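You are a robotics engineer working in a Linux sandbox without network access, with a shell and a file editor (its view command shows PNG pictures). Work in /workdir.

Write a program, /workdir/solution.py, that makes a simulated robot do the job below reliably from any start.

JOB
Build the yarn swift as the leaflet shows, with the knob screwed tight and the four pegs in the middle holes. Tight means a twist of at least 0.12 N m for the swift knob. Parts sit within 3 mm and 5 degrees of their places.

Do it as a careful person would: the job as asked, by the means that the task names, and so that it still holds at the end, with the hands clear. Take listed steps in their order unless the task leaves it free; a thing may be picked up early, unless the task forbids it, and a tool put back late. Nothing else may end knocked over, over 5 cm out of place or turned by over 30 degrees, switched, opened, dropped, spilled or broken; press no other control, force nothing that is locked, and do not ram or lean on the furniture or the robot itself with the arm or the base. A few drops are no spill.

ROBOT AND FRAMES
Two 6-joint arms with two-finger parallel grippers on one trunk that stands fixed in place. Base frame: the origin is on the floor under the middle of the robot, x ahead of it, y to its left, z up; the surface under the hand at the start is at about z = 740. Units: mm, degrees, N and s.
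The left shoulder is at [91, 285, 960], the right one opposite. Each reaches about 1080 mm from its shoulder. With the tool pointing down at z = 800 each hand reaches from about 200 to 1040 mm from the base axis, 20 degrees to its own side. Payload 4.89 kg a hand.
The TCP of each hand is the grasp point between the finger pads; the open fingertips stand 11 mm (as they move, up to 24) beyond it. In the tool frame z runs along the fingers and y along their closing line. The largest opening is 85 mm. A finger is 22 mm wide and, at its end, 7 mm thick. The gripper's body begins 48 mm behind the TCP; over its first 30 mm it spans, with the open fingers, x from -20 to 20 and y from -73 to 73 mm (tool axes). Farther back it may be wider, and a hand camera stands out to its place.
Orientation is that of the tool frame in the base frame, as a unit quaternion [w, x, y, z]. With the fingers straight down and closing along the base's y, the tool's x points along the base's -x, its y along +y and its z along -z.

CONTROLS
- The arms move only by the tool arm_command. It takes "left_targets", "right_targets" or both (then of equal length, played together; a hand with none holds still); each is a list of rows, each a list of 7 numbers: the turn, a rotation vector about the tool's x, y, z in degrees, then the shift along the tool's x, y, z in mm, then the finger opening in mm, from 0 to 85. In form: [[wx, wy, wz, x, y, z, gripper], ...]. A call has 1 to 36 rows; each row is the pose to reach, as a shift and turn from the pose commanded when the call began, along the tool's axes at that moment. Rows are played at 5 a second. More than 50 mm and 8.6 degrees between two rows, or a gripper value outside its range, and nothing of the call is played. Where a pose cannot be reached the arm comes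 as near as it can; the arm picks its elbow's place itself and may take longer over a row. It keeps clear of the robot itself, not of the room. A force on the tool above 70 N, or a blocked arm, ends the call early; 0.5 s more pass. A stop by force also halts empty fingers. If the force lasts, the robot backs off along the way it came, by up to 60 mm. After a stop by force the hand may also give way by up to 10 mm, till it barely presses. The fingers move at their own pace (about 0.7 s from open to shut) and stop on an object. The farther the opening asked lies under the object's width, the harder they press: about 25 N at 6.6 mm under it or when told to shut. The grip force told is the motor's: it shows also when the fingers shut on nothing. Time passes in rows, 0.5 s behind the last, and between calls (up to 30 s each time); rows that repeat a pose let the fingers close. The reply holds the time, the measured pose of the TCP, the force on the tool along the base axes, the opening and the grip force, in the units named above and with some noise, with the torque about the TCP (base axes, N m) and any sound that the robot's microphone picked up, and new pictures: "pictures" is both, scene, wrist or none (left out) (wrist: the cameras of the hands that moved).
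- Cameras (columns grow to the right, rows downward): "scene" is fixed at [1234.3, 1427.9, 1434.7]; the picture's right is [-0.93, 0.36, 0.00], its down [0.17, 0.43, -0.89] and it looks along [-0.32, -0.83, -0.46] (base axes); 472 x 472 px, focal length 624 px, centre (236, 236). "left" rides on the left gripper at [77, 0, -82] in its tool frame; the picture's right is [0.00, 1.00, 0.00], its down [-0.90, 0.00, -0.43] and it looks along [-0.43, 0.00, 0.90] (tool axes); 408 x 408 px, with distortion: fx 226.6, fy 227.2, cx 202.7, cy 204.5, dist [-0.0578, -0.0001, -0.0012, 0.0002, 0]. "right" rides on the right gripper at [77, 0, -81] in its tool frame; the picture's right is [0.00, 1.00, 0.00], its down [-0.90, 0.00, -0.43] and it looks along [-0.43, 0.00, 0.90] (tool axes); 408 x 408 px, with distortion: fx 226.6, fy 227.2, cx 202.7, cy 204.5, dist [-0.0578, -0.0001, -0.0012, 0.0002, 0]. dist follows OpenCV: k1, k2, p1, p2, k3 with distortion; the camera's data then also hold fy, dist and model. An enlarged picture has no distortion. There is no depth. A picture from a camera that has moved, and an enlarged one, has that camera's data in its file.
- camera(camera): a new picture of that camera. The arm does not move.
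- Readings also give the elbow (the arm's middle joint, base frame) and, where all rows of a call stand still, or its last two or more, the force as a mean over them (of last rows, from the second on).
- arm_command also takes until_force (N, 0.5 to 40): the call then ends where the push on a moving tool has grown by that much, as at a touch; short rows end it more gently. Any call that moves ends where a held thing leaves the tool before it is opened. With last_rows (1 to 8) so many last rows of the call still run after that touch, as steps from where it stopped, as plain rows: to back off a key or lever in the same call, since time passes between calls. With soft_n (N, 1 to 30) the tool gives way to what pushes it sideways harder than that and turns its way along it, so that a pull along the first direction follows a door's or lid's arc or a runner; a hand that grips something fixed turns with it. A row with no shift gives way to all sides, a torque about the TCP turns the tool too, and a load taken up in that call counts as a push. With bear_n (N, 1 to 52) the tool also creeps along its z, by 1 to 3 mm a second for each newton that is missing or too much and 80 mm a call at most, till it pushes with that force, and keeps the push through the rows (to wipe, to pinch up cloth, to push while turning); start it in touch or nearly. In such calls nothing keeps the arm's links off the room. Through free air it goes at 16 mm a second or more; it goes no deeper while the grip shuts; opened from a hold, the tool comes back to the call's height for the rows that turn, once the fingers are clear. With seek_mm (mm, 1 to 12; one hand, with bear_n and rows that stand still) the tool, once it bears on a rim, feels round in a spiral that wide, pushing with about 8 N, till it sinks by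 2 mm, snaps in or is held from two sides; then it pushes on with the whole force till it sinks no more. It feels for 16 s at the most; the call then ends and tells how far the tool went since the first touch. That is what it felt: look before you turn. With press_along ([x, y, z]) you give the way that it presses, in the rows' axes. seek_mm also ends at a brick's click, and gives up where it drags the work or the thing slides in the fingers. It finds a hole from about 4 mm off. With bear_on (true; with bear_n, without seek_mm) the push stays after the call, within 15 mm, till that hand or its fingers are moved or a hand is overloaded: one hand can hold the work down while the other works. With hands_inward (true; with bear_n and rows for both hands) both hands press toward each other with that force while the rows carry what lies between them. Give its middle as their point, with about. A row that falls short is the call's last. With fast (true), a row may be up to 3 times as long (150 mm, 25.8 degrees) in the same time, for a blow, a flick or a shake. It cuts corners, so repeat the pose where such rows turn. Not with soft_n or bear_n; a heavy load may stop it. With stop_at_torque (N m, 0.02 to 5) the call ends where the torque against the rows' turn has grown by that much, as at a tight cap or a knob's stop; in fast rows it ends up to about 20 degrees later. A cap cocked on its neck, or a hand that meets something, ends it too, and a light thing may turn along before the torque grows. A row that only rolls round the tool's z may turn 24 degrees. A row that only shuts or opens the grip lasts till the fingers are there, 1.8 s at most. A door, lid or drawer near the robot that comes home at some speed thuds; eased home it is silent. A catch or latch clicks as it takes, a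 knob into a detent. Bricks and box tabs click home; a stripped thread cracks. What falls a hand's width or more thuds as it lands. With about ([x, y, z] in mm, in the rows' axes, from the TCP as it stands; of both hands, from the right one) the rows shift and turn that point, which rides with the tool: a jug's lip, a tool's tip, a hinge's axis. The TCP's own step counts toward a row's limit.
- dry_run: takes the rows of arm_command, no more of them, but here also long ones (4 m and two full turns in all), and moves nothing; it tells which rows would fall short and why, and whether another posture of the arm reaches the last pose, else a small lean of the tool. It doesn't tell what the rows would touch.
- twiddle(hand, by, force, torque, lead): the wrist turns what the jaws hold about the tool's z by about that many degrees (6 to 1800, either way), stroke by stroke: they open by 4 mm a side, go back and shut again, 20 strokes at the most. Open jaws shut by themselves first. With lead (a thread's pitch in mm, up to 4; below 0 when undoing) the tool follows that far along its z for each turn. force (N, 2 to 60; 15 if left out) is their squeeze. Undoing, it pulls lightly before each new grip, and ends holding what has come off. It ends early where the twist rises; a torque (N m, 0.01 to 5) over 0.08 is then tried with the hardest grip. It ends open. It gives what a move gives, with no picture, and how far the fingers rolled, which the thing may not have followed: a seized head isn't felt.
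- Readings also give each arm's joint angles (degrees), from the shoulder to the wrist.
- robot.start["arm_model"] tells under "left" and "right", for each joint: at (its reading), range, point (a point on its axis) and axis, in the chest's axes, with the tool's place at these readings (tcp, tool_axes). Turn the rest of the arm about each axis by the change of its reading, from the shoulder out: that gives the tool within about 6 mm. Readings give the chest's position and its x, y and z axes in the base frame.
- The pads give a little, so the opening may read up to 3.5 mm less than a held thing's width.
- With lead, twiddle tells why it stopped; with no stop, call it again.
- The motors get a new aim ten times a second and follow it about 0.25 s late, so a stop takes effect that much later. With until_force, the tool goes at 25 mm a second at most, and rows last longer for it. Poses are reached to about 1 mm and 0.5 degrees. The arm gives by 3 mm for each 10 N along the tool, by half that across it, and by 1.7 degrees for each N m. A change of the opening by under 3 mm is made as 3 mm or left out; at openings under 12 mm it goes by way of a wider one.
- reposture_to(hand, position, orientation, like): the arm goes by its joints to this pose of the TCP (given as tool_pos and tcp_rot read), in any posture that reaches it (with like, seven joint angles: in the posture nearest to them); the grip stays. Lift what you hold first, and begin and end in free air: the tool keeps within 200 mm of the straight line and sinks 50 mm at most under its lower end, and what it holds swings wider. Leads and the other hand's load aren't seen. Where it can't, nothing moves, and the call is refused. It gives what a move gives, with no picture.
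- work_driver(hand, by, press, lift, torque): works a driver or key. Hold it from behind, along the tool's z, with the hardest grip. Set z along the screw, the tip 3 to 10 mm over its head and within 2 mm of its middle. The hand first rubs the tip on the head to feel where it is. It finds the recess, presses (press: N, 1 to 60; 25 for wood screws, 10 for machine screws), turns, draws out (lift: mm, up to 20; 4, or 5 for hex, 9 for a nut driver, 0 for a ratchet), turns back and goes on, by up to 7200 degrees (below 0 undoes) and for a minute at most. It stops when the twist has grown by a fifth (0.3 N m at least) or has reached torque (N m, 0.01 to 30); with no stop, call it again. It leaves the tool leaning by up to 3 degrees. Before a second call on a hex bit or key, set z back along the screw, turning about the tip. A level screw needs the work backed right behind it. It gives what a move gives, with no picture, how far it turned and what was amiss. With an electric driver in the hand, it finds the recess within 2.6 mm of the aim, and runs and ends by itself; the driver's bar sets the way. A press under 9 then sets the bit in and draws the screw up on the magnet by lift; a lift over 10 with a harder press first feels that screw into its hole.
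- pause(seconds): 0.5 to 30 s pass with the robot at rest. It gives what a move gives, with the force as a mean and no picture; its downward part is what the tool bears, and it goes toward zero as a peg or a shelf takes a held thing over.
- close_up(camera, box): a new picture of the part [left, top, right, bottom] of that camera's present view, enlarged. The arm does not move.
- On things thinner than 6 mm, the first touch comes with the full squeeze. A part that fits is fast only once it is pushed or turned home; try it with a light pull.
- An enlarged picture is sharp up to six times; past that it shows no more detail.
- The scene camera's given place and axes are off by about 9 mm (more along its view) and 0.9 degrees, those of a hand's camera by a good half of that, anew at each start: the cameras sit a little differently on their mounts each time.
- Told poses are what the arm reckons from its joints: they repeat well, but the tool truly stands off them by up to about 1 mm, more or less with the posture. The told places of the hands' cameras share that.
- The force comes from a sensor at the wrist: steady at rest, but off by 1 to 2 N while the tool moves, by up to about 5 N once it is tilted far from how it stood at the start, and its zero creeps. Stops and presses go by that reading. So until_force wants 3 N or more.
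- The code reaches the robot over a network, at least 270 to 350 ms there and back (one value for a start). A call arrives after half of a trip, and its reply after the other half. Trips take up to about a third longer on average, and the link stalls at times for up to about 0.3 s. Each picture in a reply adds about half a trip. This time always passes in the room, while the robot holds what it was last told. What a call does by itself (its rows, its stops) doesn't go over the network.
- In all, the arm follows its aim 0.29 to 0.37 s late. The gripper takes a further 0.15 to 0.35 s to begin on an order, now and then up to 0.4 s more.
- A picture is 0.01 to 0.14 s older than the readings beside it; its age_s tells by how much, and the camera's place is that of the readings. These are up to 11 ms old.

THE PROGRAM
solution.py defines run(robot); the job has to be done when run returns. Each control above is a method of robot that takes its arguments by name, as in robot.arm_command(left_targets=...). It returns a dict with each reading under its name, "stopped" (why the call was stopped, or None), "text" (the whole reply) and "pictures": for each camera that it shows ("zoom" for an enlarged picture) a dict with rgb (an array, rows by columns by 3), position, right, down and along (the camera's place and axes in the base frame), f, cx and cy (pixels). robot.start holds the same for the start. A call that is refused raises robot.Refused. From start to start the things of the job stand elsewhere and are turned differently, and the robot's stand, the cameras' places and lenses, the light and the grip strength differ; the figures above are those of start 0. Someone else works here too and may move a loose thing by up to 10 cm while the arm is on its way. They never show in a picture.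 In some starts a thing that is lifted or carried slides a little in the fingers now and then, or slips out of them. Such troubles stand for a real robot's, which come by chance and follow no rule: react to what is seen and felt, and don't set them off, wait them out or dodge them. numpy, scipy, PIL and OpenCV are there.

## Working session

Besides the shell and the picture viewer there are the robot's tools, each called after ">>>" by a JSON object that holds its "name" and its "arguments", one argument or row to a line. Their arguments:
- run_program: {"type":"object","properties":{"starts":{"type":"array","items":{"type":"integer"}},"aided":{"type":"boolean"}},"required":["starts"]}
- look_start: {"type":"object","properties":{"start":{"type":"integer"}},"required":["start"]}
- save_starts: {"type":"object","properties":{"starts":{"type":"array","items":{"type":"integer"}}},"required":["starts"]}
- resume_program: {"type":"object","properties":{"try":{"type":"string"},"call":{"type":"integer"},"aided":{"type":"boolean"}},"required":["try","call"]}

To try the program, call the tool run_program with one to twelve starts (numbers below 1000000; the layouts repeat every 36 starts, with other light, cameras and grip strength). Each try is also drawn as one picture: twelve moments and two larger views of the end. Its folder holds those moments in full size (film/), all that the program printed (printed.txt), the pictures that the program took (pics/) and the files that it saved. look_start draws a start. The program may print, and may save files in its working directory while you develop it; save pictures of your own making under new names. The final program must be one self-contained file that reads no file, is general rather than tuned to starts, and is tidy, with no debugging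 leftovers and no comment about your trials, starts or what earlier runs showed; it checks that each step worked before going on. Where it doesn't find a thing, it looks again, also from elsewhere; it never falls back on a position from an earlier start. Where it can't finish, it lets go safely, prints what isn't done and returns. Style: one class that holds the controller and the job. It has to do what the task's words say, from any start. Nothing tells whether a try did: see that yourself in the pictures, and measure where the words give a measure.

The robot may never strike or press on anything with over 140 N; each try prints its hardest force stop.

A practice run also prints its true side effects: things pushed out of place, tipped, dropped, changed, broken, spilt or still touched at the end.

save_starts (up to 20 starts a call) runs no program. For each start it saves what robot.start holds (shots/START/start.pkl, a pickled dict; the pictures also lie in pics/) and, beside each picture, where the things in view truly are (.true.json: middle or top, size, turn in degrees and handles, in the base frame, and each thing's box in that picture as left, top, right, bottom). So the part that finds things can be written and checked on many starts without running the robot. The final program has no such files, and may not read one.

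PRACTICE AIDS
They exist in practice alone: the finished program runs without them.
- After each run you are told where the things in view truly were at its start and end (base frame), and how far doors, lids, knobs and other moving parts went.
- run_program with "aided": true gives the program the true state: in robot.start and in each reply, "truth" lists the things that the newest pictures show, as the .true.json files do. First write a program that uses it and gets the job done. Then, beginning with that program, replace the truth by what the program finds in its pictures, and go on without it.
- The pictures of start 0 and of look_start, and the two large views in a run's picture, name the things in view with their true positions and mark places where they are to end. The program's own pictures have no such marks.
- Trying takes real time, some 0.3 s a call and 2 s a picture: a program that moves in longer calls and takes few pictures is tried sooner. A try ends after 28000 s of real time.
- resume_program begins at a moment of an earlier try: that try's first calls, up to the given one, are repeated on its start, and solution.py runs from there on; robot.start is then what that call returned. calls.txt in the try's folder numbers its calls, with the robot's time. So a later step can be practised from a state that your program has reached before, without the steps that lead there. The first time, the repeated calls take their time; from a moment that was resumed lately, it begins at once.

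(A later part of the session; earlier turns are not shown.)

>>> {"name": "run_program", "arguments": {
  "starts": [30,31,32,33,34,35]
}}

```text
start 30: the program ran to its end; ended at 817 s after 327 calls; force stops 0; side effects: none; picture: runs/073_start30/film.png
truly, at the start (base frame, mm): swift base middle [859.0, 343.0, 780.0], turned -169.0 degrees; nylon bush middle [547.0, 249.0, 767.0], turned -136.0 degrees; swift arm middle [1079.0, 544.0, 758.0], turned -59.0 degrees; swift arm middle [1021.0, 509.0, 758.0], turned -59.0 degrees; brass collar middle [499.0, 203.0, 764.0], turned -136.0 degrees; swift peg middle [601.0, 203.0, 810.0], turned -136.0 degrees; swift peg middle [599.0, 139.0, 810.0], turned -136.0 degrees; swift peg middle [534.0, 140.0, 810.0], turned -136.0 degrees; swift peg middle [532.0, 75.0, 810.0], turned -136.0 degrees; swift knob middle [456.0, 161.0, 771.0], turned -136.0 degrees; swift peg board middle [540.0, 166.0, 750.0], turned -136.0 degrees
truly, at the end (base frame, mm): swift base middle [859.0, 343.0, 780.0], turned 180.0 degrees; nylon bush middle [860.0, 343.0, 779.0], turned -153.0 degrees; swift arm middle [860.0, 343.0, 795.0], turned -67.0 degrees; swift arm middle [860.0, 343.0, 795.0], turned 23.0 degrees; brass collar middle [859.0, 343.0, 808.0], turned -113.0 degrees; swift peg middle [984.0, 396.0, 853.0], turned 152.0 degrees; swift peg middle [912.0, 219.0, 853.0], turned 176.0 degrees; swift peg middle [807.0, 468.0, 853.0], turned -136.0 degrees; swift peg middle [735.0, 291.0, 853.0], turned -135.0 degrees; swift knob middle [859.0, 343.0, 825.0], turned 98.0 degrees; swift peg board middle [540.0, 166.0, 750.0], turned -136.0 degrees
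done: finding the parts
done: bush on the spindle
done: lower arm on the spindle
done: upper arm crosswise
done: collar on the spindle
done: knob screwed tight
done: peg 1 in a middle hole
done: peg 2 in a middle hole
done: peg 3 in a middle hole
done: peg 4 in a middle hole
done: hands clear
The swift is built.

start 31: the program ran to its end; ended at 856 s after 338 calls; force stops 0; side effects: none; picture: runs/073_start31/film.png
truly, at the start (base frame, mm): swift base middle [852.0, 259.0, 780.0], turned -152.0 degrees; nylon bush middle [626.0, 181.0, 767.0], turned -156.0 degrees; swift arm middle [1110.0, 493.0, 758.0], turned -48.0 degrees; swift arm middle [1059.0, 448.0, 758.0], turned -48.0 degrees; brass collar middle [565.0, 154.0, 764.0], turned -156.0 degrees; swift peg middle [660.0, 119.0, 810.0], turned -156.0 degrees; swift peg middle [636.0, 60.0, 810.0], turned -156.0 degrees; swift peg middle [576.0, 83.0, 810.0], turned -156.0 degrees; swift peg middle [552.0, 23.0, 810.0], turned -156.0 degrees; swift knob middle [510.0, 130.0, 771.0], turned -156.0 degrees; swift peg board middle [591.0, 106.0, 750.0], turned -156.0 degrees
truly, at the end (base frame, mm): swift base middle [855.0, 260.0, 780.0], turned -155.0 degrees; nylon bush middle [855.0, 260.0, 779.0], turned -162.0 degrees; swift arm middle [855.0, 260.0, 795.0], turned -52.0 degrees; swift arm middle [855.0, 260.0, 795.0], turned 39.0 degrees; brass collar middle [855.0, 260.0, 808.0], turned 176.0 degrees; swift peg middle [938.0, 153.0, 854.0], turned 134.0 degrees; swift peg middle [961.0, 344.0, 853.0], turned 133.0 degrees; swift peg middle [750.0, 175.0, 853.0], turned -130.0 degrees; swift peg middle [772.0, 366.0, 853.0], turned -156.0 degrees; swift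 knob middle [855.0, 260.0, 825.0], turned 112.0 degrees; swift peg board middle [591.0, 106.0, 750.0], turned -156.0 degrees
done: finding the parts
done: bush on the spindle
done: lower arm on the spindle
done: upper arm crosswise
done: collar on the spindle
done: knob screwed tight
done: peg 1 in a middle hole
done: peg 2 in a middle hole
done: peg 3 in a middle hole
done: peg 4 in a middle hole
done: hands clear
The swift is built.

start 32: the program ran to its end; ended at 841 s after 352 calls; force stops 0; side effects: none; picture: runs/073_start32/film.png
truly, at the start (base frame, mm): swift base middle [842.0, 242.0, 780.0], turned -153.0 degrees; nylon bush middle [602.0, 136.0, 767.0], turned -143.0 degrees; swift arm middle [1098.0, 504.0, 758.0], turned -56.0 degrees; swift arm middle [1041.0, 466.0, 758.0], turned -56.0 degrees; brass collar middle [549.0, 96.0, 764.0], turned -143.0 degrees; swift peg middle [649.0, 84.0, 810.0], turned -143.0 degrees; swift peg middle [639.0, 20.0, 810.0], turned -143.0 degrees; swift peg middle [576.0, 29.0, 810.0], turned -143.0 degrees; swift peg middle [565.0, -35.0, 810.0], turned -143.0 degrees; swift knob middle [501.0, 60.0, 771.0], turned -143.0 degrees; swift peg board middle [585.0, 54.0, 750.0], turned -143.0 degrees
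truly, at the end (base frame, mm): swift base middle [842.0, 242.0, 780.0], turned -158.0 degrees; nylon bush middle [842.0, 242.0, 779.0], turned -144.0 degrees; swift arm middle [842.0, 242.0, 795.0], turned -23.0 degrees; swift arm middle [842.0, 242.0, 795.0], turned -113.0 degrees; brass collar middle [842.0, 242.0, 808.0], turned -154.0 degrees; swift peg middle [966.0, 189.0, 854.0], turned 128.0 degrees; swift peg middle [895.0, 366.0, 854.0], turned -145.0 degrees; swift peg middle [789.0, 118.0, 854.0], turned -143.0 degrees; swift peg middle [718.0, 296.0, 854.0], turned -143.0 degrees; swift knob middle [842.0, 242.0, 825.0], turned 58.0 degrees; swift peg board middle [585.0, 54.0, 750.0], turned -143.0 degrees
done: finding the parts
done: bush on the spindle
done: lower arm on the spindle
done: upper arm crosswise
done: collar on the spindle
done: knob screwed tight
peg 1 in a middle hole: the peg does not go into its hole
done: peg 1 in a middle hole
done: peg 2 in a middle hole
done: peg 3 in a middle hole
done: peg 4 in a middle hole
done: hands clear
The swift is built.

start 33: the program ran to its end; ended at 830 s after 335 calls; force stops 0; side effects: none; picture: runs/073_start33/film.png
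truly, at the start (base frame, mm): swift base middle [891.0, 259.0, 780.0], turned -111.0 degrees; nylon bush middle [570.0, 180.0, 767.0], turned -134.0 degrees; swift arm middle [1078.0, 479.0, 758.0], turned -58.0 degrees; swift arm middle [1021.0, 442.0, 758.0], turned -58.0 degrees; brass collar middle [525.0, 132.0, 764.0], turned -134.0 degrees; swift peg middle [626.0, 137.0, 810.0], turned -134.0 degrees; swift peg middle [626.0, 72.0, 810.0], turned -134.0 degrees; swift peg middle [562.0, 70.0, 810.0], turned -134.0 degrees; swift peg middle [562.0, 6.0, 810.0], turned -134.0 degrees; swift knob middle [483.0, 89.0, 771.0], turned -134.0 degrees; swift peg board middle [567.0, 97.0, 750.0], turned -134.0 degrees
truly, at the end (base frame, mm): swift base middle [890.0, 260.0, 780.0], turned -113.0 degrees; nylon bush middle [890.0, 259.0, 779.0], turned -140.0 degrees; swift arm middle [890.0, 260.0, 795.0], turned -59.0 degrees; swift arm middle [890.0, 260.0, 795.0], turned 31.0 degrees; brass collar middle [890.0, 260.0, 808.0], turned -104.0 degrees; swift peg middle [1006.0, 329.0, 853.0], turned 126.0 degrees; swift peg middle [960.0, 144.0, 853.0], turned 135.0 degrees; swift peg middle [820.0, 375.0, 853.0], turned -134.0 degrees; swift peg middle [775.0, 190.0, 854.0], turned -134.0 degrees; swift knob middle [890.0, 260.0, 825.0], turned 109.0 degrees; swift peg board middle [567.0, 97.0, 750.0], turned -134.0 degrees
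done: finding the parts
done: bush on the spindle
done: lower arm on the spindle
done: upper arm crosswise
done: collar on the spindle
done: knob screwed tight
done: peg 1 in a middle hole
done: peg 2 in a middle hole
done: peg 3 in a middle hole
done: peg 4 in a middle hole
done: hands clear
The swift is built.

start 34: the program ran to its end; ended at 826 s after 350 calls; force stops 0; side effects: none; picture: runs/073_start34/film.png
truly, at the start (base frame, mm): swift base middle [839.0, 273.0, 780.0], turned -121.0 degrees; nylon bush middle [622.0, 178.0, 767.0], turned -156.0 degrees; swift arm middle [1095.0, 466.0, 758.0], turned -46.0 degrees; swift arm middle [1046.0, 418.0, 758.0], turned -46.0 degrees; brass collar middle [562.0, 151.0, 764.0], turned -156.0 degrees; swift peg middle [657.0, 116.0, 810.0], turned -156.0 degrees; swift peg middle [633.0, 57.0, 810.0], turned -156.0 degrees; swift peg middle [572.0, 80.0, 810.0], turned -156.0 degrees; swift peg middle [548.0, 20.0, 810.0], turned -156.0 degrees; swift knob middle [507.0, 127.0, 771.0], turned -156.0 degrees; swift peg board middle [587.0, 103.0, 750.0], turned -156.0 degrees
truly, at the end (base frame, mm): swift base middle [839.0, 273.0, 780.0], turned -135.0 degrees; nylon bush middle [839.0, 274.0, 779.0], turned -175.0 degrees; swift arm middle [839.0, 273.0, 795.0], turned -51.0 degrees; swift arm middle [839.0, 273.0, 795.0], turned 39.0 degrees; brass collar middle [839.0, 273.0, 808.0], turned 177.0 degrees; swift peg middle [923.0, 168.0, 853.0], turned 142.0 degrees; swift peg middle [944.0, 357.0, 854.0], turned -175.0 degrees; swift peg middle [733.0, 189.0, 853.0], turned -155.0 degrees; swift peg middle [755.0, 379.0, 854.0], turned -144.0 degrees; swift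 knob middle [839.0, 273.0, 825.0], turned 64.0 degrees; swift peg board middle [587.0, 103.0, 750.0], turned -156.0 degrees
done: finding the parts
done: bush on the spindle
lower arm on the spindle: the lower arm has left the fingers
done: lower arm on the spindle
done: upper arm crosswise
done: collar on the spindle
done: knob screwed tight
done: peg 1 in a middle hole
done: peg 2 in a middle hole
done: peg 3 in a middle hole
done: peg 4 in a middle hole
done: hands clear
The swift is built.

start 35: the program ran to its end; ended at 716 s after 276 calls; force stops 0; side effects: none; picture: runs/073_start35/film.png
truly, at the start (base frame, mm): swift base middle [827.0, 325.0, 780.0], turned -174.0 degrees; nylon bush middle [562.0, 197.0, 767.0], turned -127.0 degrees; swift arm middle [1082.0, 558.0, 758.0], turned -38.0 degrees; swift arm middle [1039.0, 505.0, 758.0], turned -38.0 degrees; brass collar middle [522.0, 145.0, 764.0], turned -127.0 degrees; swift peg middle [622.0, 160.0, 810.0], turned -127.0 degrees; swift peg middle [629.0, 96.0, 810.0], turned -127.0 degrees; swift peg middle [566.0, 87.0, 810.0], turned -127.0 degrees; swift peg middle [573.0, 23.0, 810.0], turned -127.0 degrees; swift knob middle [485.0, 97.0, 771.0], turned -127.0 degrees; swift peg board middle [568.0, 114.0, 750.0], turned -127.0 degrees
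truly, at the end (base frame, mm): swift base middle [827.0, 325.0, 780.0], turned 178.0 degrees; nylon bush middle [827.0, 325.0, 779.0], turned -136.0 degrees; swift arm middle [827.0, 325.0, 795.0], turned -44.0 degrees; swift arm middle [827.0, 325.0, 795.0], turned -134.0 degrees; brass collar middle [827.0, 325.0, 808.0], turned -176.0 degrees; swift peg middle [923.0, 230.0, 854.0], turned -178.0 degrees; swift peg middle [922.0, 421.0, 853.0], turned -126.0 degrees; swift peg middle [733.0, 228.0, 853.0], turned -127.0 degrees; swift peg middle [731.0, 420.0, 853.0], turned -128.0 degrees; swift knob middle [827.0, 325.0, 825.0], turned 112.0 degrees; swift peg board middle [568.0, 114.0, 750.0], turned -127.0 degrees
done: finding the parts
done: bush on the spindle
done: lower arm on the spindle
done: upper arm crosswise
done: collar on the spindle
done: knob screwed tight
done: peg 1 in a middle hole
done: peg 2 in a middle hole
done: peg 3 in a middle hole
done: peg 4 in a middle hole
done: hands clear
The swift is built.
```

View /workdir/runs/073_start35/film.png

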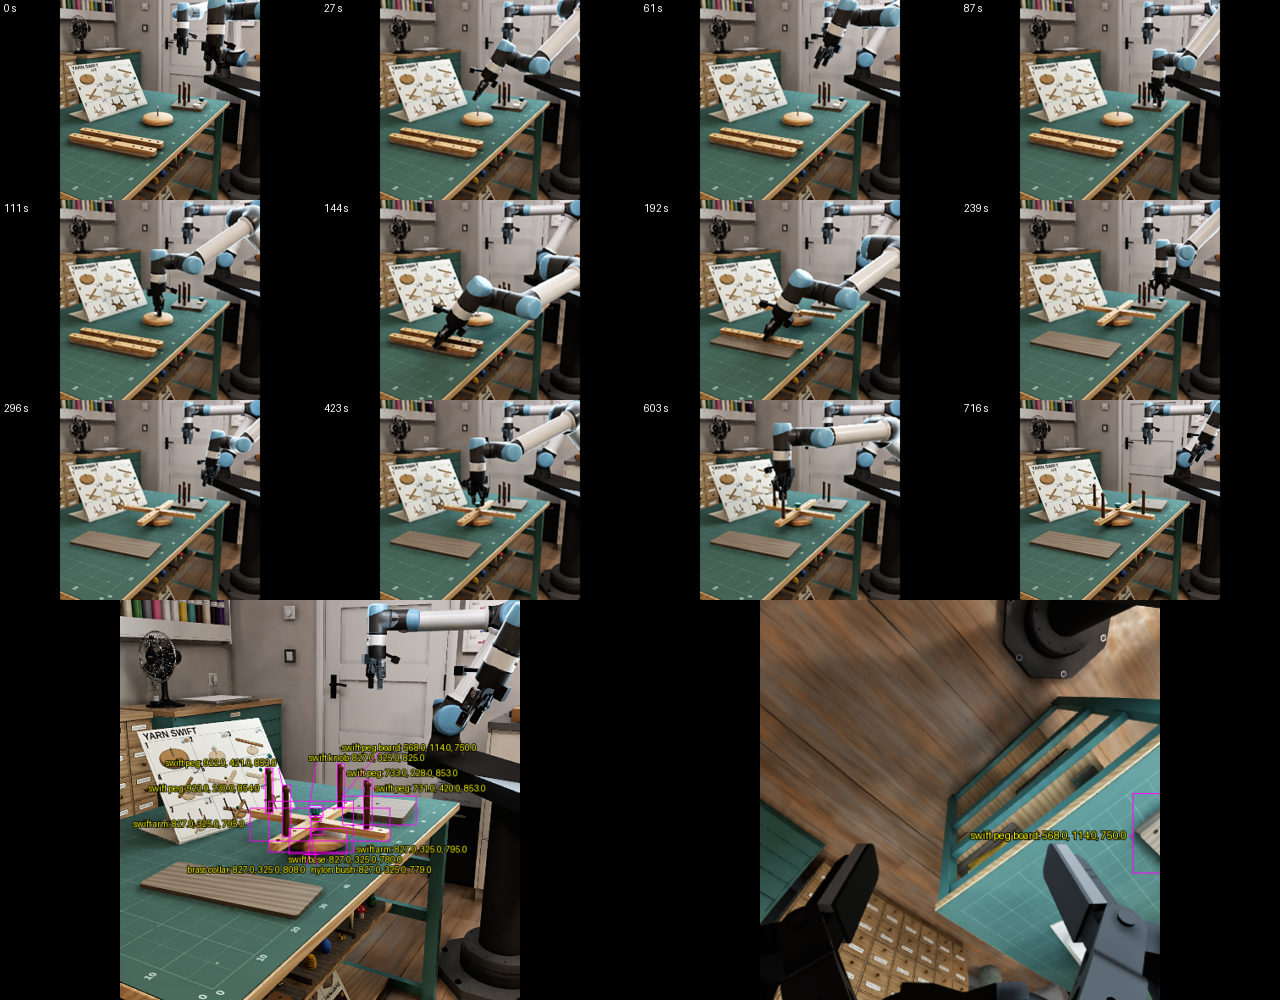

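```bash
cd /workdir && cmp solution.py runs/073_start35/solution.py && echo same; grep -H "left the\|missed\|no longer\|does not" runs/07[23]_*/printed.txt | grep -v "no peg is left" | cut -c1-150
```

```text
same
runs/072_start20/printed.txt:lower arm on the spindle: the lower arm has left the fingers
runs/072_start20/printed.txt:lower arm on the spindle: the lower arm has left the fingers
runs/072_start20/printed.txt:peg 4 in a middle hole: the peg has left the fingers
runs/072_start21/printed.txt:bush on the spindle: the bush has left the fingers
runs/072_start21/printed.txt:bush on the spindle: the bush has left the fingers
runs/072_start21/printed.txt:bush on the spindle: the arm was stopped: stopped in row 17 (left hand): the held thing left the tool; the commanded pose
runs/072_start22/printed.txt:upper arm crosswise: the upper arm has left the fingers
runs/072_start23/printed.txt:bush on the spindle: the bush is no longer where it was
runs/072_start25/printed.txt:bush on the spindle: the fingers missed the bush
runs/072_start29/printed.txt:knob screwed tight: the knob is no longer where it was
runs/073_start32/printed.txt:peg 1 in a middle hole: the peg does not go into its hole
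runs/073_start34/printed.txt:lower arm on the spindle: the lower arm has left the fingers
```

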